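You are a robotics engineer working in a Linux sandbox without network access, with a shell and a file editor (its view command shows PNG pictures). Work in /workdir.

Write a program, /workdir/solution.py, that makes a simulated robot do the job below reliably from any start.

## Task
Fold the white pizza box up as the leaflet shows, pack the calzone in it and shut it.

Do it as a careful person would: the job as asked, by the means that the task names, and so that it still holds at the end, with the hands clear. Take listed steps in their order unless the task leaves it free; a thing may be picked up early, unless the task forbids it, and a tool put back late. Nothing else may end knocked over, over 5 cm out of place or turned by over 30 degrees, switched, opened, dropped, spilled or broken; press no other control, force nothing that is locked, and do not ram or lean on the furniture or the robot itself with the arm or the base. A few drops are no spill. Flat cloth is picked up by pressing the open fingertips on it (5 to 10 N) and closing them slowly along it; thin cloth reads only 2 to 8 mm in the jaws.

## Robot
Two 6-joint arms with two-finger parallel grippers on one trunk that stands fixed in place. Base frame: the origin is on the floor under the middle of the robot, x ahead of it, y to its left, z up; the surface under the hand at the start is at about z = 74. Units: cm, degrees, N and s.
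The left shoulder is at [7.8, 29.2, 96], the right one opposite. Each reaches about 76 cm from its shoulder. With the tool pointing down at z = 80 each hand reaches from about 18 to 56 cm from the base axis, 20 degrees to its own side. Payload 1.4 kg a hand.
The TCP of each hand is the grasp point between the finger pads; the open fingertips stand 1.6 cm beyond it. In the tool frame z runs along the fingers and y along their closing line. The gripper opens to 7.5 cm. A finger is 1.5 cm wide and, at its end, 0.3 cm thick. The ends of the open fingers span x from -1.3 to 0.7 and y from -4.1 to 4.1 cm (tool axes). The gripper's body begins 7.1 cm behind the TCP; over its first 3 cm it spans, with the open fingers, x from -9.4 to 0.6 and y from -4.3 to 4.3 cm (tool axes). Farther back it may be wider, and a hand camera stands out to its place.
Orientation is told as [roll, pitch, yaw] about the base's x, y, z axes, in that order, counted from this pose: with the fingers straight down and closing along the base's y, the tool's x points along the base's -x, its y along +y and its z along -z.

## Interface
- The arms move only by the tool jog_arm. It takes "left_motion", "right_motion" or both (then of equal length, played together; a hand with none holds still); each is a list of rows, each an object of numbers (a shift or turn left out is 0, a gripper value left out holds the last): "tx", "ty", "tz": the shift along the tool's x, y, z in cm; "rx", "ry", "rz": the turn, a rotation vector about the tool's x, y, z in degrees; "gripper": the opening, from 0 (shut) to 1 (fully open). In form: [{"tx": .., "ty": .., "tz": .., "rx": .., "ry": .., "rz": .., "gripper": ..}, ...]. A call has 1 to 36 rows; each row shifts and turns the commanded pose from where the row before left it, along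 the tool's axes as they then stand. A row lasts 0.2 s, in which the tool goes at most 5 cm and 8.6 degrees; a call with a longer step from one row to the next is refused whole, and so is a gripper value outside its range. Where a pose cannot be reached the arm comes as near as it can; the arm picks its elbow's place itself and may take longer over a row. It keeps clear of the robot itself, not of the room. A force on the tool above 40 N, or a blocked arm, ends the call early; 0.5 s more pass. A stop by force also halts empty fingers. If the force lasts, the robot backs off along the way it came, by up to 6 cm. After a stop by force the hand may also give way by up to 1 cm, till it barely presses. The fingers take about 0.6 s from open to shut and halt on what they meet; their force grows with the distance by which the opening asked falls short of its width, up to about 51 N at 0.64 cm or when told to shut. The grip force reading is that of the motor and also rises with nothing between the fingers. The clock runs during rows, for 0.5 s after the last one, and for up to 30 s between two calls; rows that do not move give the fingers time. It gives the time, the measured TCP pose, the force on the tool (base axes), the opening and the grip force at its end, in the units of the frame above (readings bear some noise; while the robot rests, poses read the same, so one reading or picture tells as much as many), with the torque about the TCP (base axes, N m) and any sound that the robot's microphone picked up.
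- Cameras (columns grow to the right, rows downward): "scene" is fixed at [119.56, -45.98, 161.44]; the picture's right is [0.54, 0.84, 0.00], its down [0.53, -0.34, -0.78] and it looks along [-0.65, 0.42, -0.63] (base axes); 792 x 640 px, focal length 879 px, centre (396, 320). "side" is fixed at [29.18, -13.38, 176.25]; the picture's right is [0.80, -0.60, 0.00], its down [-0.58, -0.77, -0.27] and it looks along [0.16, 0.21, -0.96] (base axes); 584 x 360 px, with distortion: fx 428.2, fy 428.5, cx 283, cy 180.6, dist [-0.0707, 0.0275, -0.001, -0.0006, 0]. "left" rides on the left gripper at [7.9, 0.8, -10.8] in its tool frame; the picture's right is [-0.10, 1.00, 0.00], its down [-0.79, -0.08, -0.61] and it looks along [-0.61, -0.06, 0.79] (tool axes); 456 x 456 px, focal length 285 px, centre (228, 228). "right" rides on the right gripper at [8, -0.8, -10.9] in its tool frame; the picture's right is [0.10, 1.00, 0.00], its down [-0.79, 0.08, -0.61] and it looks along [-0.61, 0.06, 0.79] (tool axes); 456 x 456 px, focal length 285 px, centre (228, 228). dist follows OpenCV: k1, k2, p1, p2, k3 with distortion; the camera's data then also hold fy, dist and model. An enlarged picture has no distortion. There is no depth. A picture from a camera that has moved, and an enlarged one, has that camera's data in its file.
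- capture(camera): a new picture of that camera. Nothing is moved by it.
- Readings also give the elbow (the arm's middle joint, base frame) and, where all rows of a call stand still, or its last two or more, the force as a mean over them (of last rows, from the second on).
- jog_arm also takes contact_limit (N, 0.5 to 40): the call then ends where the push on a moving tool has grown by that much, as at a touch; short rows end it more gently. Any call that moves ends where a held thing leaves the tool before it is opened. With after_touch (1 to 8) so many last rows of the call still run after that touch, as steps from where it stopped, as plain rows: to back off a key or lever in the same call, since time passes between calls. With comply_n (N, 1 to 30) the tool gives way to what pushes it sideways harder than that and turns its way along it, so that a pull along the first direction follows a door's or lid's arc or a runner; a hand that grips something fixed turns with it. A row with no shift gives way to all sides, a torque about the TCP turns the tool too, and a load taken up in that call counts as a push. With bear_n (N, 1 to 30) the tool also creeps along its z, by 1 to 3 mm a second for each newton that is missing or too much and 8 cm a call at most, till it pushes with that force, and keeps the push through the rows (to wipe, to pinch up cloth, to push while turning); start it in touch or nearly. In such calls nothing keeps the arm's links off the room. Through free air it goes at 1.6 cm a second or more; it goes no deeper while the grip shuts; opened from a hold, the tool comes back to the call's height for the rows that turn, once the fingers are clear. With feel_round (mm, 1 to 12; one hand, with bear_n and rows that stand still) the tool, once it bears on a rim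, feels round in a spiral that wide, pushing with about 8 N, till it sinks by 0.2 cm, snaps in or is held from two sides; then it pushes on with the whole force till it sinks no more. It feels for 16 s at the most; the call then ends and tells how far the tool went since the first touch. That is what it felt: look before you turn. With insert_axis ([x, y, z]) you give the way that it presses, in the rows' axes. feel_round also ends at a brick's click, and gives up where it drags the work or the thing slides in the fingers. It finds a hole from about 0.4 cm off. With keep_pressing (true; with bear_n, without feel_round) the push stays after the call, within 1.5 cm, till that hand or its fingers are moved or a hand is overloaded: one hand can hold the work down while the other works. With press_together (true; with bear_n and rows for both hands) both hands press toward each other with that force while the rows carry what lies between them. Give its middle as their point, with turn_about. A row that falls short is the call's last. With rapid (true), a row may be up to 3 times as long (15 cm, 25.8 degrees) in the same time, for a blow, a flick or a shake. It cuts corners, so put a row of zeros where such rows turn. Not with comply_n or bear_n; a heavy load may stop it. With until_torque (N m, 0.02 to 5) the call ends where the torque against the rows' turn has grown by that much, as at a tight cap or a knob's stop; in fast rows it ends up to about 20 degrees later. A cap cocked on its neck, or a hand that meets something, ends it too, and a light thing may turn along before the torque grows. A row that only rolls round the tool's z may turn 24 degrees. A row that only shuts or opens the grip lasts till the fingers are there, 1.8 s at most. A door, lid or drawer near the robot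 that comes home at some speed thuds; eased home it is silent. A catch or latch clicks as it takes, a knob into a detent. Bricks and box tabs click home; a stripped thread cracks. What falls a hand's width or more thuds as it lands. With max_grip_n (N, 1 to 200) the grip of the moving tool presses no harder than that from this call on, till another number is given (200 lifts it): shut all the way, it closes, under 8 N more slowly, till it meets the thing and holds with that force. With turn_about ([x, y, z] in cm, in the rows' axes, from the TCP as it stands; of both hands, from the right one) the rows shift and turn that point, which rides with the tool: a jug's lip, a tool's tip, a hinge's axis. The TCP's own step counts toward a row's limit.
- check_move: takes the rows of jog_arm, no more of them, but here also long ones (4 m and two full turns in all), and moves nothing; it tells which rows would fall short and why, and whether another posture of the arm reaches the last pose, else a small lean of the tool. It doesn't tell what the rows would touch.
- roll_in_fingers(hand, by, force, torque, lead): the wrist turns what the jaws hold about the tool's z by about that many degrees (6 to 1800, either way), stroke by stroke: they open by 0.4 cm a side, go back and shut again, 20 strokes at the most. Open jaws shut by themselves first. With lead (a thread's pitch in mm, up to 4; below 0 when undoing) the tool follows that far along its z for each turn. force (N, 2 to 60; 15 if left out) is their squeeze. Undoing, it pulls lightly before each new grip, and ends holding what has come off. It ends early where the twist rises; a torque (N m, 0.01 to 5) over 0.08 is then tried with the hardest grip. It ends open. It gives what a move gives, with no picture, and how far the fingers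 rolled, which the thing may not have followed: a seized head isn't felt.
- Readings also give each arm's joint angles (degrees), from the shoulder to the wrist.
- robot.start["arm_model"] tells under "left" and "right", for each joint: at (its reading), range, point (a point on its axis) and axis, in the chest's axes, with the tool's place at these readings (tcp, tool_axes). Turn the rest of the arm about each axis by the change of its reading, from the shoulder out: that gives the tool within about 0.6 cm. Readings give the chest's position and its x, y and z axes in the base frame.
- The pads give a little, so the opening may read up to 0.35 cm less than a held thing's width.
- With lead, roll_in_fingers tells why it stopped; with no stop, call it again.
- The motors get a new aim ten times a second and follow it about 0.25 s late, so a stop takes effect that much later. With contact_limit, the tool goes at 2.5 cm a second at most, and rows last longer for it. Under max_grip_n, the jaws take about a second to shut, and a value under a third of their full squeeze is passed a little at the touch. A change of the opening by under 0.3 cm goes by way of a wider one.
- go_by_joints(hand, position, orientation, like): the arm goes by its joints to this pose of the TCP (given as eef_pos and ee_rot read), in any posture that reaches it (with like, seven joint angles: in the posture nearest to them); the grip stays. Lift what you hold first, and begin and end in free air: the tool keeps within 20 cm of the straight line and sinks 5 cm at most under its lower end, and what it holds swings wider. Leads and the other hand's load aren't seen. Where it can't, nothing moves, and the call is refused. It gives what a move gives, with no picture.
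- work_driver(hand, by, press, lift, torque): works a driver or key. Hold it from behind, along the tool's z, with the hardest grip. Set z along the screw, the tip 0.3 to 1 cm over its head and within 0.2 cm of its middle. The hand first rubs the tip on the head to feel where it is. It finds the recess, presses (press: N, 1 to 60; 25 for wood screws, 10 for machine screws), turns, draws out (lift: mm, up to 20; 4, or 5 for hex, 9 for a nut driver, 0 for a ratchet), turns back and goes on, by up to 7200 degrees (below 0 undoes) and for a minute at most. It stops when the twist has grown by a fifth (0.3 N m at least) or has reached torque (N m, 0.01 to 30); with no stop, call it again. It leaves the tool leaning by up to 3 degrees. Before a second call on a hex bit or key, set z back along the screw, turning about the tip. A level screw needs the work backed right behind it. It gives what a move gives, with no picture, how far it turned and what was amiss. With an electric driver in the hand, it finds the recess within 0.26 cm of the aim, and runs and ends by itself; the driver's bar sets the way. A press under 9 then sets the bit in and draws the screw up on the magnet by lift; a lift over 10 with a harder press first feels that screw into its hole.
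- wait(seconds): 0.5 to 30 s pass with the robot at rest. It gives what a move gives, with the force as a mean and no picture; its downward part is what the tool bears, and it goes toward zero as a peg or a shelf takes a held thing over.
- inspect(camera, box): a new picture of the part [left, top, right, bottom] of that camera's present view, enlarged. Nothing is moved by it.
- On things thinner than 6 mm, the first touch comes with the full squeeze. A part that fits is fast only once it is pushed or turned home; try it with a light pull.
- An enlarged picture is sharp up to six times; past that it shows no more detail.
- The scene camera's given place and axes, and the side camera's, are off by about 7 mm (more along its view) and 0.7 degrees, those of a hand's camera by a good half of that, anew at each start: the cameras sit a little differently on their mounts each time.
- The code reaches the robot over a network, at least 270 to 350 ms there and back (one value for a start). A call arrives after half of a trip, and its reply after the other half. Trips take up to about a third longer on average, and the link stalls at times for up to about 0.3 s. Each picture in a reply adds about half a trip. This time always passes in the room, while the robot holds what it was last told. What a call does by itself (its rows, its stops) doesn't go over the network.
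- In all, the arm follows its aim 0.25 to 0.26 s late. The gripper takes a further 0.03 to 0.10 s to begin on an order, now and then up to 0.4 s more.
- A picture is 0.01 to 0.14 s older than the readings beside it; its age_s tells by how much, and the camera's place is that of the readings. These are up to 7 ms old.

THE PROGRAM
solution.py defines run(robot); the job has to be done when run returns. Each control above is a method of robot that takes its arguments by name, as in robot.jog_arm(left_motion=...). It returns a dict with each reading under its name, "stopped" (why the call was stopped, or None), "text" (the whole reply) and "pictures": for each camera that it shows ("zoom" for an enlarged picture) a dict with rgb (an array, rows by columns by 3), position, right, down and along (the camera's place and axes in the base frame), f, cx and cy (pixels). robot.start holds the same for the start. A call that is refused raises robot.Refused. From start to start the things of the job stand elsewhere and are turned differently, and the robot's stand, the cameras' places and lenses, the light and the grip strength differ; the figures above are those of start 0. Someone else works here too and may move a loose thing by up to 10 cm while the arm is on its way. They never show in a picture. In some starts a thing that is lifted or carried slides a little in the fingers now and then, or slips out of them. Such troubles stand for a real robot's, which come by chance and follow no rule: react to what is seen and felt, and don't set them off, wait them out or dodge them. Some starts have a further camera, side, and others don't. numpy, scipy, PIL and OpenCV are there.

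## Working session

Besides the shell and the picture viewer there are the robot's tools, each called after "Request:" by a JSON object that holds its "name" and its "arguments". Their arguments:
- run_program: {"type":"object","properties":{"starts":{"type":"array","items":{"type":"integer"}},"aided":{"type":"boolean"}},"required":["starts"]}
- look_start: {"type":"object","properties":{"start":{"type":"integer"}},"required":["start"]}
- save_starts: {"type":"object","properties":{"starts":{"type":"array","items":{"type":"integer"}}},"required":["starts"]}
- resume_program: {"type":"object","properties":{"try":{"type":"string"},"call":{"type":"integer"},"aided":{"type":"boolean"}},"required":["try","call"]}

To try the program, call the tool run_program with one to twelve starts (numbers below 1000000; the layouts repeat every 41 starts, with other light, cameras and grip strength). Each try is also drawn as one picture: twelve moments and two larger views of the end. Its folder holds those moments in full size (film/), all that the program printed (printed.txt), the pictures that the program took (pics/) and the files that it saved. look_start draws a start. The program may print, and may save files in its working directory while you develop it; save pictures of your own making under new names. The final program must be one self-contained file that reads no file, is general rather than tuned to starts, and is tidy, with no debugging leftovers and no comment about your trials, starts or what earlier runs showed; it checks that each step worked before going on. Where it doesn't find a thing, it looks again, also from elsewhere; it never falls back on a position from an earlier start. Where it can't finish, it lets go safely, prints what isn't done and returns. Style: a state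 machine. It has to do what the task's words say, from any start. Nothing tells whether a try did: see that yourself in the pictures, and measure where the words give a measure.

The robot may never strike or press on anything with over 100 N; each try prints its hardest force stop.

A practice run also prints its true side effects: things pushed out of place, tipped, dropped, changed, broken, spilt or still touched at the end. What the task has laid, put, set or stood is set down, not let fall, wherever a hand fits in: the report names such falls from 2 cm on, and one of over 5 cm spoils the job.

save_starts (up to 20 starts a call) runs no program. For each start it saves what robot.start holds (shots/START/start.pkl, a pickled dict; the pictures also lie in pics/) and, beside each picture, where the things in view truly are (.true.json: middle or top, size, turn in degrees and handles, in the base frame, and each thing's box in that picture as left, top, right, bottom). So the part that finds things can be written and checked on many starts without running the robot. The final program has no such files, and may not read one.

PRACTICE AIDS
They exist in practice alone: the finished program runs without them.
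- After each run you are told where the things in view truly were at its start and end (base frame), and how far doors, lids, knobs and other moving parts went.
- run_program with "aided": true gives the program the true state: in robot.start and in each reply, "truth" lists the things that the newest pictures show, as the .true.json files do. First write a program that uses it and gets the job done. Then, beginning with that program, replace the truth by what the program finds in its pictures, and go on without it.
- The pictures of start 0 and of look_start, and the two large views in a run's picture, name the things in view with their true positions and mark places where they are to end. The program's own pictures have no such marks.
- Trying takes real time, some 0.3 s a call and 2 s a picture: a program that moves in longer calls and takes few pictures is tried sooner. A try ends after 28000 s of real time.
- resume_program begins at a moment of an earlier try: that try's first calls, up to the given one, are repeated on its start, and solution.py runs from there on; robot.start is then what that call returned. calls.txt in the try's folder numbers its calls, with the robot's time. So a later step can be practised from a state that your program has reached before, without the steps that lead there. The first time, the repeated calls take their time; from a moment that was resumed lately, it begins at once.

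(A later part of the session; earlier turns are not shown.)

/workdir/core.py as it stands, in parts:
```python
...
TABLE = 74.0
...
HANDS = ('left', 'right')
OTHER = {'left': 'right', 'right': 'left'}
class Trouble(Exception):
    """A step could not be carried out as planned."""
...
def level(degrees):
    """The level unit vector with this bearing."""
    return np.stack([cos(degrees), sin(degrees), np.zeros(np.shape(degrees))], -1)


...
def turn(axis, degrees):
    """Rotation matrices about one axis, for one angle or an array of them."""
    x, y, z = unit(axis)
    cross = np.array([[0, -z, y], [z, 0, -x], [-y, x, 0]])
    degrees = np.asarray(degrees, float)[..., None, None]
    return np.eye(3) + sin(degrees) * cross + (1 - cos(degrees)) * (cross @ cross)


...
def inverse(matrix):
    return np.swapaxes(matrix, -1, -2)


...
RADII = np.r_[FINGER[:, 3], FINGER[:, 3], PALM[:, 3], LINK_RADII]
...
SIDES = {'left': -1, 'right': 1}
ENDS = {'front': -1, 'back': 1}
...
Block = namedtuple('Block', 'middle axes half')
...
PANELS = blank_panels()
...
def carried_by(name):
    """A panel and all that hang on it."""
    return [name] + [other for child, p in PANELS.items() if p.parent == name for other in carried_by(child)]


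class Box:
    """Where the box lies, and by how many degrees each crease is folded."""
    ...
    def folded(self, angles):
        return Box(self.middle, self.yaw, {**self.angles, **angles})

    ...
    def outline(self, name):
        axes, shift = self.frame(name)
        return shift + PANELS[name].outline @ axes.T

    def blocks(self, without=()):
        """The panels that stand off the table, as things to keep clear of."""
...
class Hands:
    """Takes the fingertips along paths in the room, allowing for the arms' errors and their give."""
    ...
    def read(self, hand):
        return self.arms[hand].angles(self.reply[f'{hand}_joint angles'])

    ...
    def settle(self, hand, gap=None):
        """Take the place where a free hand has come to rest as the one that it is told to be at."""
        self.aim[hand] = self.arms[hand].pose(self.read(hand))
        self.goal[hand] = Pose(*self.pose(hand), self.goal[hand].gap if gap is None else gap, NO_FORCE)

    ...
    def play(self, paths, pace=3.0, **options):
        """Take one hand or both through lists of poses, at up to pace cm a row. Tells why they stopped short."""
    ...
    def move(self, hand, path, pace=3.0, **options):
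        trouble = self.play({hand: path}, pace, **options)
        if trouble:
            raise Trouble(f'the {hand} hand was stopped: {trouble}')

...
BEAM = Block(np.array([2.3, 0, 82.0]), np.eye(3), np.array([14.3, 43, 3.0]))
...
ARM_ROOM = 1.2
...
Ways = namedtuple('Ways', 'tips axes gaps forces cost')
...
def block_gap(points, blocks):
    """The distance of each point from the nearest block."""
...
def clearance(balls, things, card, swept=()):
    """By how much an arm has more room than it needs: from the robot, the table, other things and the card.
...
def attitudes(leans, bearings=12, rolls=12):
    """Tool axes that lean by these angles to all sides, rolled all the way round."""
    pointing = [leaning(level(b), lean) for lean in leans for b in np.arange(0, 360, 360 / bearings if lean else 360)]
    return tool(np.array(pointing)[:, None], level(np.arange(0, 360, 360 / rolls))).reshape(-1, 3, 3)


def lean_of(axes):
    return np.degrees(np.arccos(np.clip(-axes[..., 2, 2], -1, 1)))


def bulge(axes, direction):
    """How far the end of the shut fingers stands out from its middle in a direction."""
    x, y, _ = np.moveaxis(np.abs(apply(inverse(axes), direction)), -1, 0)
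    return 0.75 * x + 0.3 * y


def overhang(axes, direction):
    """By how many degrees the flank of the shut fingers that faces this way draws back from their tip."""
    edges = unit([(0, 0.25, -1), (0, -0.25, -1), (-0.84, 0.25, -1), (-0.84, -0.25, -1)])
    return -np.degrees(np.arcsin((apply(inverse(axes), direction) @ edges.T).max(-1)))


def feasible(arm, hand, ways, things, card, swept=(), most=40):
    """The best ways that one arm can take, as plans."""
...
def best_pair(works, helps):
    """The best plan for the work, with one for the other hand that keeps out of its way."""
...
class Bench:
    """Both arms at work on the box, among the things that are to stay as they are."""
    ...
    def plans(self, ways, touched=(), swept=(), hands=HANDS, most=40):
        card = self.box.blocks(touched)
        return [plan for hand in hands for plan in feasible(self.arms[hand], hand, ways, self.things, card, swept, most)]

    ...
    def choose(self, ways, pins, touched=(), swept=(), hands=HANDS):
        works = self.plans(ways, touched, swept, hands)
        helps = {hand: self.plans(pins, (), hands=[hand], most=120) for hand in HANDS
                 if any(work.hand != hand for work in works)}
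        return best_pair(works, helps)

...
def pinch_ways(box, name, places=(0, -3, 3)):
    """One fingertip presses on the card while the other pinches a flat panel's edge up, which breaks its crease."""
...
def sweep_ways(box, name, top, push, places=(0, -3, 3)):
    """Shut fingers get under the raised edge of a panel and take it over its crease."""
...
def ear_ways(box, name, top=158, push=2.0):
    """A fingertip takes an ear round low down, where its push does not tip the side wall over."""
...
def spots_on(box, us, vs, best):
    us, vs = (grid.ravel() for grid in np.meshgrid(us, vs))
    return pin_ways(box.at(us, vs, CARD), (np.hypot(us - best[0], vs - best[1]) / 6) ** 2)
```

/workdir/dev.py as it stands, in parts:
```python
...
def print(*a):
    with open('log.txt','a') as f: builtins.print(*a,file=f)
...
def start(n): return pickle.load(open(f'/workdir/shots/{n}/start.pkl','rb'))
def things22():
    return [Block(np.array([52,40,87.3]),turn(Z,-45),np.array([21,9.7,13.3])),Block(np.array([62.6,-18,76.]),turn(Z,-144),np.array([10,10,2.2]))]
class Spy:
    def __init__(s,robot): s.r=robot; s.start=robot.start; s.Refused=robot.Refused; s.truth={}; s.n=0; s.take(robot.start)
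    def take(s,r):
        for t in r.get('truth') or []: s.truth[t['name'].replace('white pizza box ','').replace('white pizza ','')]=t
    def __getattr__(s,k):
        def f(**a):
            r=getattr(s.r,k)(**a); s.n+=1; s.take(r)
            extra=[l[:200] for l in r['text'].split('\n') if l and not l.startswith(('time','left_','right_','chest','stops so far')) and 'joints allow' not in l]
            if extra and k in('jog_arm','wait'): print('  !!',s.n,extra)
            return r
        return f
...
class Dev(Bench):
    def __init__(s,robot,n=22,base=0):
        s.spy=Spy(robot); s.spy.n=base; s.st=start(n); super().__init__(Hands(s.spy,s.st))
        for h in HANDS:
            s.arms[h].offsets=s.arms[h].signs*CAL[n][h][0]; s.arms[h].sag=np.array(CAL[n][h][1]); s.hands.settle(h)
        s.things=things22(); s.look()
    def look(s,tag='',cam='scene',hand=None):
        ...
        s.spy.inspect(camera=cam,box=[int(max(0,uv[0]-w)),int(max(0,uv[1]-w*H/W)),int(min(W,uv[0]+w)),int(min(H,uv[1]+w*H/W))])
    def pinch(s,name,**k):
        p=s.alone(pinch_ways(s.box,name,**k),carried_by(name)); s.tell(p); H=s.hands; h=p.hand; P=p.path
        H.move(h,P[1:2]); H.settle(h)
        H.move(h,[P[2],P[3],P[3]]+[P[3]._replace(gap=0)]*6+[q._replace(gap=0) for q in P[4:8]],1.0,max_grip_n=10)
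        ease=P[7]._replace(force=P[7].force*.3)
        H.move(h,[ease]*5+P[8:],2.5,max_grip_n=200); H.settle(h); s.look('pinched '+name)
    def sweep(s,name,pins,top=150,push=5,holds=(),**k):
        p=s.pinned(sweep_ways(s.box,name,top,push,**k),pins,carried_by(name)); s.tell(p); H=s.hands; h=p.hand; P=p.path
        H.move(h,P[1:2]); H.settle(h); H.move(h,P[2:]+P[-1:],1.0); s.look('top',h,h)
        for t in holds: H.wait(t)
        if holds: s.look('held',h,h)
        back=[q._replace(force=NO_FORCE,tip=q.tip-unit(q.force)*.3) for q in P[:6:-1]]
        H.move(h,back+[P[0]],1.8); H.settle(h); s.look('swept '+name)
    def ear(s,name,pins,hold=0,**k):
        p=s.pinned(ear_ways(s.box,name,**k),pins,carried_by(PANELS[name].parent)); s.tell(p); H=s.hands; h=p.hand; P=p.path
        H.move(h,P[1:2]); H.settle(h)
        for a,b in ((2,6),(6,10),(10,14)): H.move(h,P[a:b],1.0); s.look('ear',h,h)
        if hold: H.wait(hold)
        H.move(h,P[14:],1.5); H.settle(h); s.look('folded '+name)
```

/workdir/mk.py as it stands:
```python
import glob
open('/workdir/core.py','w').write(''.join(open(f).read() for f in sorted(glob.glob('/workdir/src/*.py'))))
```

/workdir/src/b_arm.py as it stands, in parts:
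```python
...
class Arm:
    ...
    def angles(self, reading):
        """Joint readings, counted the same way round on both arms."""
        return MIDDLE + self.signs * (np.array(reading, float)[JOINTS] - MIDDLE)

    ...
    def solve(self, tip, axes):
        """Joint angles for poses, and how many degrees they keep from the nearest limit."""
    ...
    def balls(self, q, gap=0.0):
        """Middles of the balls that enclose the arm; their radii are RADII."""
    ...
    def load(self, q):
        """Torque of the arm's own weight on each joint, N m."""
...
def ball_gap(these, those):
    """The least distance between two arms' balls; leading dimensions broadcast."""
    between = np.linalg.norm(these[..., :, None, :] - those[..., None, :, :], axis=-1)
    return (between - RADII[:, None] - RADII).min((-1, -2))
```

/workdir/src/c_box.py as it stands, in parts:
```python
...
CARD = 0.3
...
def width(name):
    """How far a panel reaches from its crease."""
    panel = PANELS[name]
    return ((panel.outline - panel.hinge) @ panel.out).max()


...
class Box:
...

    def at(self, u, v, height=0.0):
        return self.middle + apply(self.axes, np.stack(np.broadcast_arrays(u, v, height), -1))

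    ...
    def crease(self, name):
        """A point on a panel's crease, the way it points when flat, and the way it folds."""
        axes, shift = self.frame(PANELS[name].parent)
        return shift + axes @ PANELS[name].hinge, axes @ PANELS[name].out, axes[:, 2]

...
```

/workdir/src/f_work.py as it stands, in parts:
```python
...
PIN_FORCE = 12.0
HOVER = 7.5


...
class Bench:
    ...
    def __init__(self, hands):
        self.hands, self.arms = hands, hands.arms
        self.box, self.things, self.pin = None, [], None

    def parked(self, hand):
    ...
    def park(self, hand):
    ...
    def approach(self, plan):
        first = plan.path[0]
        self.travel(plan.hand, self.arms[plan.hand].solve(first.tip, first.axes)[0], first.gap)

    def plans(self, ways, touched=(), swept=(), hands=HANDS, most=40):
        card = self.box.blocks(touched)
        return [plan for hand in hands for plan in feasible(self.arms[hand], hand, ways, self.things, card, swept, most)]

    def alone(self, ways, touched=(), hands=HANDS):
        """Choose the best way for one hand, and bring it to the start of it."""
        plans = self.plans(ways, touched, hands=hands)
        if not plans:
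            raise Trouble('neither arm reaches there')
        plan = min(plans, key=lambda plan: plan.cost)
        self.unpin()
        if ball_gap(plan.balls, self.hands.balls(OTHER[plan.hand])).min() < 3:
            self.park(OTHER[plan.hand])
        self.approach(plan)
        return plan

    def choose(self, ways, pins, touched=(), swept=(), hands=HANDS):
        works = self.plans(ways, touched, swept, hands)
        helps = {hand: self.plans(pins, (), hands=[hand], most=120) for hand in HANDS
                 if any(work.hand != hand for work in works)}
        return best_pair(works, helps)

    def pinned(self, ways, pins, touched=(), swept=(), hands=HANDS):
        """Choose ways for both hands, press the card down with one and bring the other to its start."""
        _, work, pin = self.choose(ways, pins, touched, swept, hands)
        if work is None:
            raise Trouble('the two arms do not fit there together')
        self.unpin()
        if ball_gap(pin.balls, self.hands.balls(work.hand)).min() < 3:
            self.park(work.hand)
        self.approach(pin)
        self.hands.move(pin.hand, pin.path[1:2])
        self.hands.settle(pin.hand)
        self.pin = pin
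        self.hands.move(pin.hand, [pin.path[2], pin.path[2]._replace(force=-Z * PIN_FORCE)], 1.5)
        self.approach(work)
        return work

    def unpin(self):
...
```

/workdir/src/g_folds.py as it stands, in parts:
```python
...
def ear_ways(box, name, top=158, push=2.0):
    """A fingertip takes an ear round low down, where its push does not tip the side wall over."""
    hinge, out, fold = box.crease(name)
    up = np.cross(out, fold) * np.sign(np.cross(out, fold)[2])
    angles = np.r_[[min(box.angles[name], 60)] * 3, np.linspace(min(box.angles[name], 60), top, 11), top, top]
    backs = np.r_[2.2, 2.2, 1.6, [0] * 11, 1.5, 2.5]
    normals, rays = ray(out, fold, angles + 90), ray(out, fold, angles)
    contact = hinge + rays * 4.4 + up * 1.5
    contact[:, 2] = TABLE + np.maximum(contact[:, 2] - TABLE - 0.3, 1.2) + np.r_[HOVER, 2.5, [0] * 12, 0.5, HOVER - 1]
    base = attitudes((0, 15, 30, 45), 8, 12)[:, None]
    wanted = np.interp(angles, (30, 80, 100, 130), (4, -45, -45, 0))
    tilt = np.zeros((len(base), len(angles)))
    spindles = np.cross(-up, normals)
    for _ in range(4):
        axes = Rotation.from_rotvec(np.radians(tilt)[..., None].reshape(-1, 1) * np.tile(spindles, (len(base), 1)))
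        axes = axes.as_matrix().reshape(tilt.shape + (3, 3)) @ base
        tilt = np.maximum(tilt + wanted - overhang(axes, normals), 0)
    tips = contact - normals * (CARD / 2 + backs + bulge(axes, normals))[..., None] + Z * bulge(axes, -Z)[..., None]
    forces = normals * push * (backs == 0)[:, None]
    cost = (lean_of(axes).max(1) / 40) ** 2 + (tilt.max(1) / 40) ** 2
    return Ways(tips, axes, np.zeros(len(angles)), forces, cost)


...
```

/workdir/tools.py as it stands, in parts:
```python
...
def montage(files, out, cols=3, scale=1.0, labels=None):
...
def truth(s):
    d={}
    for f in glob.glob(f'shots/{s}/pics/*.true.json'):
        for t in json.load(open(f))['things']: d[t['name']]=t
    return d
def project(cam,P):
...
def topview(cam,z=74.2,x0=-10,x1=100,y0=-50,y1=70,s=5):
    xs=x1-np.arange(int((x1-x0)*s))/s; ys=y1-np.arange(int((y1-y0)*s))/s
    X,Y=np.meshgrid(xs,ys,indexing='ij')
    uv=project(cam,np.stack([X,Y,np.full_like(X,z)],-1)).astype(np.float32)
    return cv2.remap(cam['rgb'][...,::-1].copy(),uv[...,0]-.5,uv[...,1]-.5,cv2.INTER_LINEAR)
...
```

```bash
cd /workdir && cat > t4.py <<'E'
from dev import *
from builtins import print
class R: start=start(22)
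b=Bench(Hands(R,R.start)); b.things=things22()
b.box=Box((38.5,2.6),47.7)
def why(t,ways,touched):
    for h in HANDS:
        arm=b.arms[h]; tips,axes=ways.tips,np.broadcast_to(ways.axes,ways.tips.shape+(3,))
        q,room=arm.solve(tips,axes); r=room.min(1); k=r.argmax()
        print(t,h,len(r),'ik ok',(r>3).sum(),'best',r.max().round(1),'at',room[k].argmin(),q[k,room[k].argmin()].round(0),end=' ')
        if (r>3).any():
            B=arm.balls(q[r>3],ways.gaps); c=clearance(B,b.things,b.box.blocks(touched)); k=c.min(1).argmax(); m=c[k].argmin(); x=B[k,m]
            print('clear',c[k,m].round(1),'n',(c.min(1)>0).sum(),m,[(n,int(v.argmin()),v.min().round(1)) for n,v in (('beam',block_gap(x,[BEAM])[:-2]-RADII[:-2]),('things',block_gap(x,b.things)-RADII),('card',block_gap(x,b.box.blocks(touched))-RADII))],end='')
        print()
for n in('inner wall','left lid wing','lid flap'): why(n,pinch_ways(b.box,n),carried_by(n))
b.box=b.box.folded({'left side':85,'right side':15}); n='right side'; why(n,sweep_ways(b.box,n,150,5),carried_by(n))
b.box=b.box.folded({'right side':85})
for n in ('left back ear','right front ear','right back ear'): why(n,ear_ways(b.box,n),carried_by(PANELS[n].parent))
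E
python3 t4.py
```

```text
inner wall left 54 ik ok 0 best -90.8 at 10 [-45.  80.  14.  87.  80.  87.] 
inner wall right 54 ik ok 10 best 35.3 at 10 [ 16.  31. 106.   8.  70. -26.] clear -2.2 n 0 2 [('beam', 29, np.float64(17.3)), ('things', 7, np.float64(-1.2)), ('card', 21, np.float64(94.4))]
left lid wing left 54 ik ok 21 best 38.9 at 0 [-62.  14. 127.  49.  90. -19.] clear -4.2 n 0 0 [('beam', 5, np.float64(-3.2)), ('things', 19, np.float64(20.4)), ('card', 21, np.float64(94.4))]
left lid wing right 54 ik ok 7 best 12.5 at 10 [ 60.  32. 117.  21.  51. 106.] clear -4.2 n 0 0 [('beam', 5, np.float64(-3.2)), ('things', 19, np.float64(26.4)), ('card', 21, np.float64(94.4))]
lid flap left 54 ik ok 21 best 27.9 at 9 [-89.  40. 132.  60.  83.  54.] clear -4.3 n 0 0 [('beam', 0, np.float64(-3.3)), ('things', 19, np.float64(0.8)), ('card', 21, np.float64(94.4))]
lid flap right 54 ik ok 6 best 22.6 at 10 [ 91.  45.  81.  23. 116.  36.] clear -5.9 n 0 6 [('beam', 2, np.float64(-4.9)), ('things', 13, np.float64(23.2)), ('card', 21, np.float64(94.4))]
right side left 543 ik ok 144 best 40.5 at 0 [ -6.  30. 117.  -7. 131.  20.] clear -2.6 n 0 1 [('beam', 29, np.float64(19.5)), ('things', 19, np.float64(-1.6)), ('card', 11, np.float64(23.1))]
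right side right 543 ik ok 0 best -148.6 at 0 [ 45.  81.  14.  89.  75. -15.] 
left back ear left 300 ik ok 108 best 37.0 at 5 [-68.  21. 138.   3.  64.  -0.] clear -1.1 n 0 5 [('beam', 15, np.float64(-0.1)), ('things', 12, np.float64(22.9)), ('card', 0, np.float64(15.5))]
left back ear right 300 ik ok 92 best 22.7 at 15 [ 69.  46.  81.  51. 132.  11.] clear -2.7 n 0 1 [('beam', 10, np.float64(-1.7)), ('things', 18, np.float64(22.8)), ('card', 0, np.float64(20.1))]
right front ear left 300 ik ok 1 best 6.3 at 5 [-19.  74.  48.  42. 127. -60.] clear -1.2 n 0 1 [('beam', 29, np.float64(16.8)), ('things', 19, np.float64(-0.2)), ('card', 18, np.float64(14.7))]
right front ear right 300 ik ok 0 best -136.6 at 0 [ 42.  82.  14.  93. 123.   9.] 
right back ear left 300 ik ok 97 best 37.2 at 0 [ -4.  25. 110.  45. 107. -35.] clear -0.9 n 0 1 [('beam', 18, np.float64(17.3)), ('things', 19, np.float64(0.1)), ('card', 0, np.float64(19.9))]
right back ear right 300 ik ok 0 best -133.2 at 0 [50. 82. 14. 95. 61. -7.] 
```

```bash
cd /workdir && grep -l leaflet shots/*/pics/*.true.json | wc -l; grep -h -o '"name": "[^"]*"' shots/*/pics/*.true.json | sort | uniq -c | sort -rn | tail -8; cat > lay.py <<'E'
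from tools import *; from core import *
import sys
ims=[]; S=eval(sys.argv[1])
for s in S:
    st=pickle.load(open(f'shots/{s}/start.pkl','rb')); t=truth(s)
    x0,x1,y0,y1,k=5,85,-40,60,3.1
    im=topview(st['pictures']['scene'],74.2,x0,x1,y0,y1,k)
    px=lambda p:(int((y1-p[1])*k),int((x1-p[0])*k))
    for y in (30,-30): cv2.circle(im,px((6,y)),int(48*k),(0,255,0),1); cv2.circle(im,px((6,y)),3,(0,255,0),-1)
    cv2.line(im,px((16.5,43)),px((16.5,-43)),(255,0,0),1)
    b=t['white pizza box']; B=Box(b['centre'],b['yaw'])
    for n in PANELS: cv2.polylines(im,[np.array([px(p) for p in B.outline(n)])],True,(0,0,255),1)
    ims.append(im)
montage(ims,'v/m.png',5,1,list(S))
E
python3 lay.py "range(20)"
```

```text
44
    116 "name": "white pizza box left front ear"
    112 "name": "white pizza box right lid wing"
    100 "name": "white pizza box right front ear"
     92 "name": "white pizza box left lid wing"
     84 "name": "white pizza box inner wall"
     44 "name": "pizza box leaflet"
     40 "name": "white pizza box lid flap"
     12 "name": "serving board"
```

View /workdir/v/m.png

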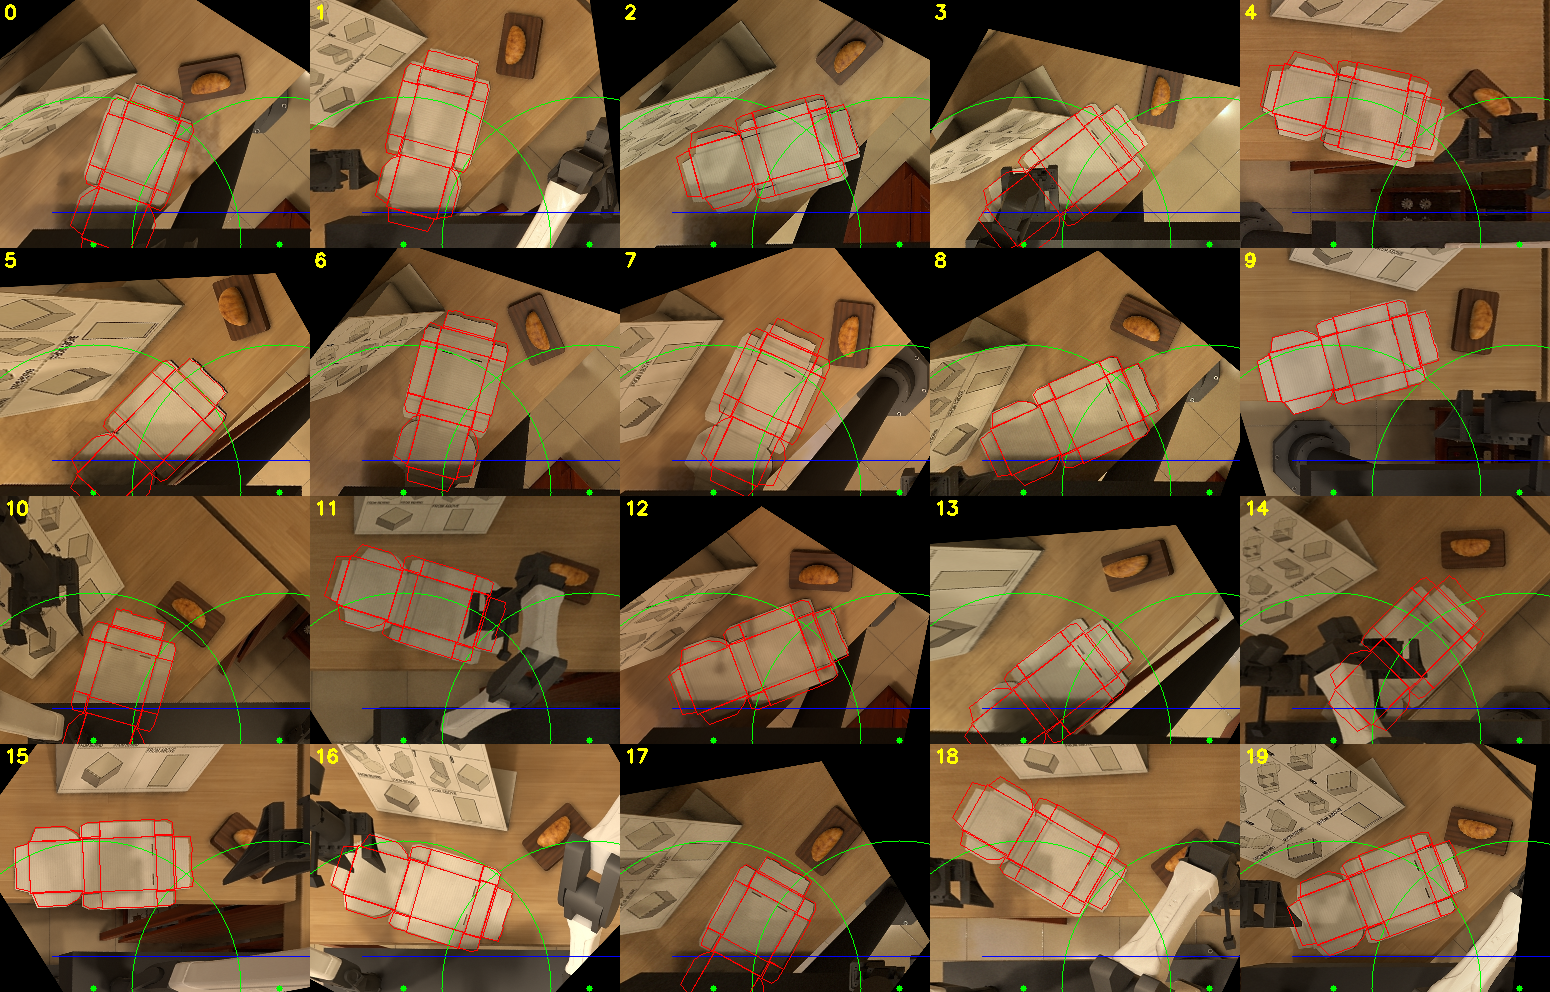

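```bash
cd /workdir && python3 - <<'E'
import tools,pickle,numpy as np,cv2
from core import *
ims=[]
for s in range(30):
    t=tools.truth(s); l=t.get('pizza box leaflet')
    b=t['white pizza box']; c=t['calzone']
    print(s,b['centre'][:2],b['yaw'],c['centre'][:2],c['yaw'],l and (l['centre'],l['size'],l['yaw']),t.get('serving board',{}).get('yaw'))
    if s in (0,5,9,14) and l:
        st=pickle.load(open(f'shots/{s}/start.pkl','rb')); c=st['pictures']['scene']; im=np.clip(c['rgb'][...,::-1]*1.3,0,255).astype(np.uint8).copy()
        R=turn(Z,l['yaw']); o=np.r_[l['centre'][:2],74]
        for poly in ([(-21,-9.65,0),(21,-9.65,0),(21,3.85,26.5),(-21,3.85,26.5)],[(-21,-9.65,0),(21,-9.65,0),(21,9.65,0),(-21,9.65,0)]):
            cv2.polylines(im,[tools.project(c,o+np.array(poly)@R.T).astype(int)],True,(0,255,0),1)
        ims.append(im)
tools.montage(ims,'v/m.png',2,.75)
E
```

```text
0 [35.4, 15.1] 70.0 [58.7, -9.1] -80.0 None -170.0
1 [46.9, 19.1] 75.0 [69.1, -7.4] 170.0 None None
2 [37.8, 5.1] 16.0 [70.5, -13.7] -47.0 None None
3 [31.5, 11.8] 38.0 [53.4, -13.2] 169.0 ([44.5, 38.6, 87.3], [42.0, 19.3, 26.5], -61.0) None
4 [49.2, 16.6] -13.0 [53.8, -17.3] -132.0 None None
5 [29.2, 7.2] 46.0 [66.6, -18.5] 19.0 ([57.9, 22.4, 87.3], [42.0, 19.3, 26.5], -42.0) None
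6 [43.2, 12.7] 75.0 [60.4, -13.2] 24.0 ([60.4, 38.3, 87.3], [42.0, 19.3, 26.5], -52.0) None
7 [40.4, 10.2] 66.0 [59.2, -16.7] -6.0 None None
8 [32.0, 7.9] 24.0 [60.7, -10.1] -115.0 ([39.9, 46.2, 87.3], [42.0, 19.3, 26.5], -27.0) None
9 [51.3, 17.8] 15.0 [60.4, -15.1] 172.0 None None
10 [26.8, 20.2] 74.0 [47.1, -1.3] -128.0 ([48.2, 41.5, 87.3], [42.0, 19.3, 26.5], -45.0) None
11 [48.7, 18.7] -17.0 [59.5, -19.1] 72.0 None None
12 [33.7, 8.3] 21.0 [60.5, -4.8] -93.0 None None
13 [24.7, 16.4] 38.0 [61.5, -6.5] 107.0 ([54.8, 45.6, 87.3], [42.0, 19.3, 26.5], -36.0) None
14 [39.2, 1.1] 45.0 [70.5, -17.0] 92.0 None None
15 [46.3, 18.6] 2.0 [52.7, -19.8] -129.0 None 141.0
16 [35.1, 16.4] -17.0 [54.6, -19.5] 132.0 None None
17 [26.8, 15.2] 61.0 [53.9, -8.3] -40.0 ([48.2, 40.4, 87.3], [42.0, 19.3, 26.5], -38.0) None
18 [48.8, 18.2] -30.0 [48.1, -22.5] 129.0 None 39.0
19 [39.1, 8.4] 21.0 [57.7, -17.8] 77.0 ([62.0, 28.7, 87.3], [42.0, 19.3, 26.5], -56.0) None
20 [29.6, 26.7] 56.0 [60.6, 8.0] 164.0 ([46.9, 55.4, 87.3], [42.0, 19.3, 26.5], -28.0) None
21 [44.7, 6.4] 65.0 [66.9, -17.8] 153.0 None None
22 [38.5, 2.6] 48.0 [62.6, -18.0] -144.0 None None
23 [32.0, 8.1] 21.0 [57.7, -12.4] 161.0 None None
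24 [38.6, 12.9] 17.0 [67.9, -21.3] 134.0 None None
25 [36.4, 17.2] 37.0 [62.0, -4.8] 174.0 None None
26 [30.8, 15.5] 39.0 [57.1, -13.2] -12.0 ([53.8, 36.1, 87.3], [42.0, 19.3, 26.5], -50.0) None
27 [30.1, 21.0] 81.0 [53.0, -9.0] 26.0 None None
28 [35.9, 14.4] 75.0 [67.5, 8.9] -39.0 ([49.7, 48.4, 87.3], [42.0, 19.3, 26.5], -33.0) None
29 [34.4, 6.4] 49.0 [62.2, -11.1] -137.0 None None
```

View /workdir/v/m.png

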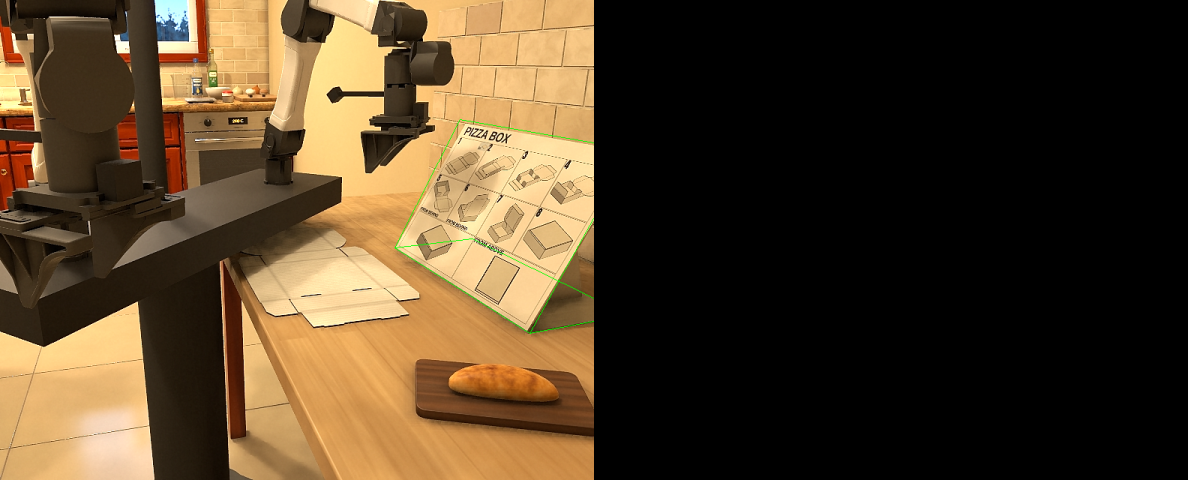

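```bash
cd /workdir && cat >> src/e_plan.py <<'E'


def leaflet_blocks(middle, yaw):
    """The leaflet's leaning sheet and the prop behind it."""
    axes, foot = turn(Z, yaw), np.r_[middle[:2], TABLE]
    return [Block(foot + axes @ [0, -2.5, 13.2], axes @ turn(X, -27), np.array([21, 0.4, 14.9])),
            Block(foot + axes @ [0, 4.8, 8], axes, np.array([21, 4.9, 8]))]


def board_blocks(middle, yaw):
    """The serving board, and the calzone however it lies on it."""
    axes, foot = turn(Z, yaw), np.r_[middle[:2], TABLE]
    return [Block(foot, axes, np.array([10, 6, 1.2])), Block(foot, axes, np.array([6, 5, 4.2]))]
E
python3 - <<'E'
s=open('/workdir/dev.py').read()
a=s.index("    return [Block(np.array([52"); b=s.index("class Spy")
s=s[:a]+"    return leaflet_blocks((52,40),-45)+board_blocks((62.6,-18),-135)\n"+s[b:]
open('/workdir/dev.py','w').write(s)
E
python3 mk.py; cat > t5.py <<'E'
from dev import *
from builtins import print
import sys
class R: start=start(22)
b=Bench(Hands(R,R.start)); b.things=[]
def tray(x,y,yaw):
    b.box=Box((x,y),yaw); out=[]
    for side,s in SIDES.items():
        n=side+' side'; P=b.plans(pinch_ways(b.box,n),carried_by(n)); out.append(min([p.cost for p in P],default=np.inf))
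        b.box=b.box.folded({n:15}); out.append(b.choose(sweep_ways(b.box,n,150,5),spots_on(b.box,[-1*s,-3*s],[-5,0,5],(-2*s,0)),carried_by(n))[0]); b.box=b.box.folded({n:85})
    for side,s in SIDES.items():
      for end,e in ENDS.items():
        n=f'{side} {end} ear'; out.append(b.choose(ear_ways(b.box,n),spots_on(b.box,[-4,0,4],[-5*e,-2*e,e],(0,-2*e)),carried_by(side+' side'))[0])
    P=b.plans(pinch_ways(b.box,'inner wall'),carried_by('front wall')); out.append(min([p.cost for p in P],default=np.inf))
    return out
for yaw in eval(sys.argv[1]):
  for x,y in ((32,8),(32,18),(38,2),(38,10),(38,18),(44,8),(44,16)):
    o=tray(x,y,yaw); print(yaw,x,y,' '.join(f'{c:4.1f}' for c in o),flush=True)
E
python3 t5.py "(-15,10)" > o1.txt & python3 t5.py "(35,60)" > o2.txt; wait; echo "pinchL sweepL pinchR sweepR LF LB RF RB pinchF"; cat o1.txt o2.txt
```

```text
pinchL sweepL pinchR sweepR LF LB RF RB pinchF
-15 32 8  inf  inf  0.7  2.3  inf  inf  1.3  inf  1.2
-15 32 18  inf  inf  1.4  2.5  inf  inf  1.4  4.1  0.6
-15 38 2  0.2  inf  1.0  3.2  inf  1.7  1.4  inf  0.2
-15 38 10  0.1  inf  1.8  4.0  inf  1.0  1.9  inf  0.2
-15 38 18  0.0  inf  3.2  inf  inf  1.4  2.1  inf  0.0
-15 44 8  1.2  2.5  3.3  inf  1.7  1.2  3.7  inf  1.0
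-15 44 16  0.9  2.8  inf  inf  1.9  1.3  5.0  inf  0.2
10 32 8  inf  inf  0.0  1.9  inf  inf  inf  1.1  0.1
10 32 18  inf  inf  0.0  2.7  inf  inf  inf  1.6  0.0
10 38 2  0.2  inf  1.8  4.2  2.0  inf  inf  1.7  0.0
10 38 10  0.0  inf  inf  inf  1.9  inf  inf  2.2  0.5
10 38 18  0.0  inf  inf  inf  1.9  inf  inf  3.9  0.2
10 44 8  0.2  2.1  inf  inf  1.6  2.0  inf  inf  0.6
10 44 16  0.2  2.1  inf  inf  1.9  2.7  inf  inf  1.8
35 32 8  0.5  inf  0.0  0.8  1.0  inf  4.3  1.6  0.1
35 32 18  0.5  inf  0.0  1.0  1.7  inf  4.4  1.1  0.7
35 38 2  0.0  1.3  0.2  0.9  1.0  inf  inf  1.6  0.2
35 38 10  0.0  1.9  0.0  1.0  0.9  inf  inf  1.4  0.5
35 38 18  0.0  2.9  0.0  1.4  1.4  inf  inf  1.6  1.1
35 44 8  0.2  1.0  0.6  2.8  1.2  3.0  inf  1.6  1.0
35 44 16  0.0  1.0  0.5  3.6  4.3  3.8  inf  1.9  1.6
60 32 8  0.2  1.0  0.0  0.5  1.5  inf  2.6  2.6  0.6
60 32 18  0.2  1.4  0.0  0.5  3.5  inf  3.0  2.9  1.7
60 38 2  0.2  0.7  0.0  0.5  2.3  inf  inf  1.9  1.0
60 38 10  0.0  0.7  0.0  0.6  inf  inf  5.5  2.2  1.8
60 38 18  0.0  1.1  0.0  0.9  3.4  inf  4.7  2.5  3.2
60 44 8  0.2  0.7  0.2  0.9  inf  3.4  inf  2.0  3.4
60 44 16  0.0  0.7  0.2  1.5  7.8  4.6  inf  2.8  inf
```

```bash
cd /workdir && python3 - <<'E'
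s=open('src/g_folds.py').read()
s=s.replace("""    tips = contact - normals * (CARD / 2 + backs + bulge(axes, normals))[..., None] + Z * bulge(axes, -Z)[..., None]
""","""    behind = CARD / 2 + backs + bulge(axes, normals) + 3.8 * np.tan(np.radians(np.maximum(-overhang(axes, normals), 0)))
    tips = contact - normals * behind[..., None] + Z * bulge(axes, -Z)[..., None]
""")
open('src/g_folds.py','w').write(s)
s=open('src/c_box.py').read()
s=s.replace("""    def at(self, u""","""    def toward(self, other, share):
        \"\"\"The box on its way to the place of another.\"\"\"
        return Box(self.middle + (other.middle - self.middle) * share, self.yaw + (other.yaw - self.yaw) * share,
                   self.angles)

    def rim(self):
        \"\"\"Points all along the panels' edges.\"\"\"
        outlines = [self.outline(name) for name in PANELS]
        return np.concatenate([np.linspace(a, b, int(np.linalg.norm(b - a) / 2.5) + 1, endpoint=False)
                               for outline in outlines for a, b in zip(outline, np.roll(outline, 1, 0))])

    def at(self, u""")
open('src/c_box.py','w').write(s)
s=open('src/f_work.py').read()
s=s.replace("""        self.box, self.things, self.pin = None, [], None
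""","""        self.box, self.things, self.edge, self.pin = None, [], None, None
""")
s=s.replace("""    def plans(self, ways, touched=(), swept=(), hands=HANDS, most=40):
        card = self.box.blocks(touched)
        return [plan for hand in hands for plan in feasible(self.arms[hand], hand, ways, self.things, card, swept, most)]

    def alone(self, ways, touched=(), hands=HANDS):
        \"\"\"Choose the best way for one hand, and bring it to the start of it.\"\"\"
        plans = self.plans(ways, touched, hands=hands)
        if not plans:
            raise Trouble('neither arm reaches there')
        plan = min(plans, key=lambda plan: plan.cost)
        self.unpin()
        if ball_gap(plan.balls, self.hands.balls(OTHER[plan.hand])).min() < 3:
            self.park(OTHER[plan.hand])
        self.approach(plan)
        return plan

    def choose(self, ways, pins, touched=(), swept=(), hands=HANDS):
        works = self.plans(ways, touched, swept, hands)
        helps = {hand: self.plans(pins, (), hands=[hand], most=120) for hand in HANDS
                 if any(work.hand != hand for work in works)}
        return best_pair(works, helps)

    def pinned(self, ways, pins, touched=(), swept=(), hands=HANDS):
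        \"\"\"Choose ways for both hands, press the card down with one and bring the other to its start.\"\"\"
        _, work, pin = self.choose(ways, pins, touched, swept, hands)
        if work is None:
            raise Trouble('the two arms do not fit there together')
        self.unpin()
        if ball_gap(pin.balls, self.hands.balls(work.hand)).min() < 3:
            self.park(work.hand)
        self.approach(pin)
        self.hands.move(pin.hand, pin.path[1:2])
        self.hands.settle(pin.hand)
        self.pin = pin
        self.hands.move(pin.hand, [pin.path[2], pin.path[2]._replace(force=-Z * PIN_FORCE)], 1.5)
        self.approach(work)
        return work
""","""    def on_table(self, points):
        \"\"\"How far points lie inside the table's near edge.\"\"\"
        return points @ self.edge[0] - self.edge[1]

    def choose(self, stroke):
        \"\"\"The cost of a stroke, the best plan for it, and that for the hand that holds the card down.\"\"\"
        if self.on_table(stroke.borne).min() < 1:
            return np.inf, None, None
        card = stroke.box.blocks(stroke.touched)
        works = [plan for hand in HANDS
                 for plan in feasible(self.arms[hand], hand, stroke.ways, self.things, card, stroke.swept)]
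        if stroke.pins is None:
            return min([(work.cost, work, None) for work in works] + [(np.inf, None, None)], key=lambda c: c[0])
        card = stroke.box.blocks()
        return best_pair(works, {hand: feasible(self.arms[hand], hand, stroke.pins, self.things, card, most=120)
                                 for hand in HANDS if any(work.hand != hand for work in works)})

    def begin(self, stroke):
        \"\"\"Press the card down with one hand if the stroke needs it, and bring the other to the stroke's start.\"\"\"
        _, work, pin = self.choose(stroke)
        if work is None:
            raise Trouble('the arms do not reach there')
        self.unpin()
        first = pin or work
        if ball_gap(first.balls, self.hands.balls(OTHER[first.hand])).min() < 3:
            self.park(OTHER[first.hand])
        if pin:
            self.approach(pin)
            self.hands.move(pin.hand, pin.path[1:2])
            self.hands.settle(pin.hand)
            self.pin = pin
            self.hands.move(pin.hand, [pin.path[2], pin.path[2]._replace(force=-Z * PIN_FORCE)], 1.5)
        self.approach(work)
        return work

    def places(self):
        \"\"\"The places that the box can be slid to in a straight line, and the effort of each.\"\"\"
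        box = self.box
        steps = np.array(list(itertools.product(range(-21, 22, 3), range(-21, 22, 3), range(-48, 49, 8))), float)
        rim = (box.rim() - box.middle)
        stand = box.at(np.array([-6, 6, 6, -6]), np.array([-6, -6, 6, 6])) - box.middle

        def room(steps):
            spin, middle = inverse(turn(Z, steps[:, 2])), (box.middle + steps * [1, 1, 0])[:, None]
            points = middle + rim @ spin
            return np.stack([block_gap(points, self.things).min(1) - 2.0, block_gap(points, [BEAM]).min(1) - 1.5,
                             self.on_table(middle + stand @ spin).min(1) - 1.0], -1)

        now = np.minimum(room(np.zeros((1, 3))), 0)
        for share in (1, 0.5, 0.25, 0.75):
            steps = steps[(room(steps * share) >= now * (1 - share) - 0.1).all(1)]
        effort = np.hypot(np.hypot(steps[:, 0], steps[:, 1]) / 10, steps[:, 2] / 25)
        return [(effort[k], Box(box.middle + steps[k] * [1, 1, 0], box.yaw + steps[k, 2], box.angles))
                for k in np.argsort(effort) if effort[k] > 0]

    def arrange(self, strokes, good=4.0):
        \"\"\"Slide the box, if need be, to where the arms can do the strokes that strokes(box) yields.\"\"\"
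        def rate(box, limit):
            worst = 0
            for stroke in strokes(box):
                worst = max(worst, self.choose(stroke)[0])
                if worst >= limit:
                    break
            return worst

        best = (rate(self.box, np.inf), None, None)
        if best[0] < good:
            return False
        for effort, box in self.places():
            if effort + 1.5 >= best[0]:
                break
            cost = rate(box, best[0] - effort - 0.5) + effort + 0.5
            plans = self.slide_plans(box) if cost < best[0] else None
            if plans:
                best = (cost, box, plans)
        if not np.isfinite(best[0]):
            raise Trouble('there is no place for the box where the arms reach it')
        if best[1]:
            self.slide(best[2])
            self.box = best[1]
        return best[1] is not None

    def slide_plans(self, goal):
        \"\"\"Plans for both hands to press on the card, well apart, and take it to another place.\"\"\"
        stops = [self.box.toward(goal, share) for share in (0, 0, 0, 0, 0.25, 0.5, 0.75, 1, 1, 1)]
        heights = np.array([HOVER, 3, 0, 0, 0, 0, 0, 0, 0, HOVER])
        forces = -Z * SLIDE_FORCE * np.array([0, 0, 0, 1, 1, 1, 1, 1, 0, 0])[:, None]
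        axes = attitudes((0, 15, 30, 42), 8, 8)
        spots = np.array(list(itertools.product((-4.5, 0, 4.5), (-5, 0, 5))) + [
            (u, v) for v, name in ((-12, 'front wall'), (12, 'back wall')) for u in (-4, 4)
            if abs(self.box.angles[name]) < 4])
        tracks = np.stack([box.at(*spots.T, CARD) for box in stops], 1)
        tracks = tracks[self.on_table(tracks).min(1) > 2]
        tips = (tracks + Z * heights[:, None])[:, None] + Z * bulge(axes, -Z)[:, None, None]
        ways = Ways(tips.reshape(-1, len(stops), 3), np.tile(axes, (len(tracks), 1, 1))[:, None], np.zeros(len(stops)),
                    forces, np.tile((lean_of(axes) / 35) ** 2, len(tracks)))
        plans = []
        for hand in HANDS:
            plans.append([plan for plan in feasible(self.arms[hand], hand, ways, self.things, [], most=150)
                          if all((block_gap(plan.balls[k], stops[k].blocks()) - RADII).min() > 0 for k in (2, 7))])
        if not all(plans):
            return None
        left, right = (np.array([plan.balls[[2, 5, 7]] for plan in side[:70]]) for side in plans)
        apart = np.linalg.norm(left[:, None, 0, 0] - right[:, 0, 0], axis=-1)
        gaps = np.array([ball_gap(balls, right).min(1) for balls in left])
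        costs = np.add.outer(*([plan.cost for plan in side[:70]] for side in plans))
        costs += (np.maximum(16 - apart, 0) / 4) ** 2 + 0.25 * np.maximum(4.5 - gaps, 0) ** 2
        costs[(gaps < ARM_ROOM) | (apart < 9)] = np.inf
        pair = np.unravel_index(costs.argmin(), costs.shape)
        return [side[k] for side, k in zip(plans, pair)] if np.isfinite(costs.min()) else None

    def slide(self, plans):
        self.unpin()
        if ball_gap(plans[0].balls[0], self.hands.balls('right')) < 3:
            self.park('right')
        for plan in plans:
            self.approach(plan)
        for first, last, pace in ((1, 2, 3), (2, 9, 1.2), (9, 10, 3)):
            trouble = self.hands.play({plan.hand: plan.path[first:last] for plan in plans}, pace)
            if trouble:
                raise Trouble(f'sliding the box was stopped: {trouble}')
            if first != 2:
                for hand in HANDS:
                    self.hands.settle(hand)
""")
s=s.replace("HOVER = 7.5\n","""SLIDE_FORCE = 6.0
HOVER = 7.5
# The box before a stroke, the ways to do it, the ways to hold the card down meanwhile, the panels that the
# fingers may touch, the room that those sweep, and the points under which the table has to be.
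Stroke = namedtuple('Stroke', 'box ways pins touched swept borne')
""")
open('src/f_work.py','w').write(s)
s=open('src/g_folds.py').read()
s+='''

def pinch(box, name):
    hinge, out, _ = box.crease(name)
    return Stroke(box, pinch_ways(box, name), None, carried_by(name), (), hinge + out * np.array([[-2], [width(name) + 1]]))


def side_sweep(box, side):
    name, s = f'{side} side', SIDES[side]
    return Stroke(box, sweep_ways(box, name, 150, 5), spots_on(box, [s, -s, -3 * s], [-5, 0, 5], (-2 * s, 0)),
                  carried_by(name), (), box.at(np.array([-5, 5]), 0))


def ear_sweep(box, side, end):
    s, e = SIDES[side], ENDS[end]
    return Stroke(box, ear_ways(box, f'{side} {end} ear'), spots_on(box, [-4, 0, 4], [-5 * e, -2 * e, e], (0, -2 * e)),
                  carried_by(f'{side} side'), (), box.at(np.array([-5, 5]), 0))
'''
open('src/g_folds.py','w').write(s)
s=open('dev.py').read()
s=s.replace("s.things=things22(); s.look()","s.things=things22(); s.edge=(level(45),14); s.look()")
s=s.replace("""    def pinch(s,name,**k):
        p=s.alone(pinch_ways(s.box,name,**k),carried_by(name));""","""    def arr(s,f,**k):
        t=time.time()
        if s.arrange(f,**k): print('  slid to',s.box.middle,s.box.yaw,round(time.time()-t)); s.look('slid')
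    def pinch(s,name):
        p=s.begin(pinch(s.box,name));""")
s=s.replace("""    def sweep(s,name,pins,top=150,push=5,holds=(),**k):
        p=s.pinned(sweep_ways(s.box,name,top,push,**k),pins,carried_by(name));""","""    def sweep(s,stroke,holds=()):
        p=s.begin(stroke);""").replace("s.look('swept '+name)","s.look('swept')")
s=s.replace("""    def ear(s,name,pins,hold=0,**k):
        p=s.pinned(ear_ways(s.box,name,**k),pins,carried_by(PANELS[name].parent));""","""    def ear(s,stroke,hold=0):
        p=s.begin(stroke);""").replace("s.look('folded '+name)","s.look('folded')")
open('dev.py','w').write(s)
E
python3 mk.py; cat > solution.py <<'E'
import sys; sys.path.insert(0,'/workdir')
from dev import *
def run(robot):
    b=Dev(robot)
    try:
        for side,hold in (('left',(60,)),('right',(120,))):
            n=side+' side'
            b.arr(lambda box:(pinch(box,n),side_sweep(box.folded({n:15}),side)))
            b.pinch(n); b.sweep(side_sweep(b.box,side),hold)
        for side in SIDES:
            for end in ENDS:
                b.arr(lambda box:(ear_sweep(box,side,end),))
                b.ear(ear_sweep(b.box,side,end))
        b.unpin()
    except Trouble as e: print('TROUBLE',e)
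E
```

```text
(no output)
```

Request:
{"name": "run_program", "arguments": {"starts": [22], "aided": true}}

```text
start 22: the program ran to its end; ended at 143 s after 31 calls; force stops 0; side effects: none; picture: runs/029_start22/film.png
truly, at the start (base frame, cm): white pizza box middle [38.5, 2.6, 74.1], turned 48.0 degrees; calzone middle [62.6, -18.0, 76.7], turned -144.0 degrees; white pizza box inside top [38.4, 2.7, 74.3], turned 48.0 degrees; white pizza box back wall middle [29.8, 10.5, 74.1], turned to -0.0 degrees (shut 90.0, open 0.0); white pizza box right back ear middle [37.4, 18.9, 74.1], turned to 0.0 degrees (shut 90.0, open 0.0); white pizza box lid middle [21.4, 18.1, 74.1], turned to 0.0 degrees (shut 90.0, open 0.0); white pizza box right lid wing middle [28.1, 26.0, 74.1], turned to 0.0 degrees (shut 90.0, open 0.0); white pizza box left back ear middle [22.2, 2.1, 74.1], turned to 0.0 degrees (shut 90.0, open 0.0); white pizza box right side middle [46.1, 11.0, 74.1], turned to 0.0 degrees (shut 90.0, open 0.0); white pizza box left lid wing middle [14.2, 10.7, 74.1], turned to 0.0 degrees (shut 90.0, open 0.0); white pizza box left side middle [30.9, -5.8, 74.1], turned to 0.0 degrees (shut 90.0, open 0.0); white pizza box left front ear middle [39.6, -13.7, 74.1], turned to -0.0 degrees (shut 90.0, open 0.0); white pizza box lid flap middle [13.4, 25.4, 74.1], turned to 0.0 degrees (shut 90.0, open 0.0); white pizza box front wall middle [47.3, -5.4, 74.1], turned to -0.0 degrees (shut 90.0, open 0.0); white pizza box right front ear middle [54.8, 3.1, 74.1], turned to -0.0 degrees (shut 90.0, open 0.0); white pizza box wall top middle [49.5, -7.4, 74.1], turned to -0.0 degrees (shut 90.0, open 0.0)
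truly, at the end (base frame, cm): white pizza box middle [40.5, 6.3, 74.2], turned 43.0 degrees; calzone middle [62.6, -18.0, 76.7], turned -144.0 degrees; white pizza box inside top [40.4, 6.4, 74.3], turned 43.0 degrees; white pizza box right side middle [48.7, 14.1, 74.2], turned to 0.1 degrees (shut 90.0, open 0.0); white pizza box left side middle [32.3, -1.4, 74.8], turned to 13.9 degrees (shut 90.0, open 0.0); white pizza box right front ear middle [56.8, 5.5, 74.2], turned to 0.2 degrees (shut 90.0, open 0.0); white pizza box right back ear middle [40.6, 22.6, 74.2], turned to 0.2 degrees (shut 90.0, open 0.0); white pizza box left front ear middle [40.4, -10.0, 74.8], turned to 0.0 degrees (shut 90.0, open 0.0); white pizza box left back ear middle [24.2, 7.1, 74.8], turned to 0.0 degrees (shut 90.0, open 0.0); white pizza box front wall middle [48.6, -2.3, 74.2], turned to 0.0 degrees (shut 90.0, open 0.0); white pizza box back wall middle [32.3, 14.9, 74.1], turned to -0.0 degrees (shut 90.0, open 0.0); white pizza box wall top middle [50.7, -4.5, 74.2], turned to 0.1 degrees (shut 90.0, open 0.0); white pizza box inner wall middle [52.7, -6.6, 74.2], turned to -0.0 degrees (shut 90.0, open 0.0); pizza box leaflet middle [52.0, 40.0, 87.3], turned -45.0 degrees; white pizza box right lid wing middle [31.8, 30.4, 74.2], turned to 0.0 degrees (shut 90.0, open 0.0); white pizza box lid middle [24.6, 23.1, 74.1], turned to 0.0 degrees (shut 90.0, open 0.0)
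truly, parts that move: white pizza box back wall turns from 90 (shut) to 0 (open) degrees: -0 at the start, -0 to 0.1 on the way, -0 at the end; white pizza box right back ear turns from 90 (shut) to 0 (open) degrees: 0 at the start, 0 to 0.2 on the way, 0.2 at the end; white pizza box lid turns from 90 (shut) to 0 (open) degrees: 0 at the start, -0.1 to 0 on the way, 0 at the end; white pizza box right lid wing turns from 90 (shut) to 0 (open) degrees: 0 at the start, 0 to 0 on the way, 0 at the end; white pizza box left back ear turns from 90 (shut) to 0 (open) degrees: 0 at the start, 0 to 0.1 on the way, 0 at the end; white pizza box right side turns from 90 (shut) to 0 (open) degrees: 0 at the start, 0 to 0.3 on the way, 0.1 at the end; white pizza box left lid wing turns from 90 (shut) to 0 (open) degrees: 0 at the start, 0 to 0 on the way, 0 at the end; white pizza box left side turns from 90 (shut) to 0 (open) degrees: 0 at the start, 0 to 13.9 on the way, 13.9 at the end
```

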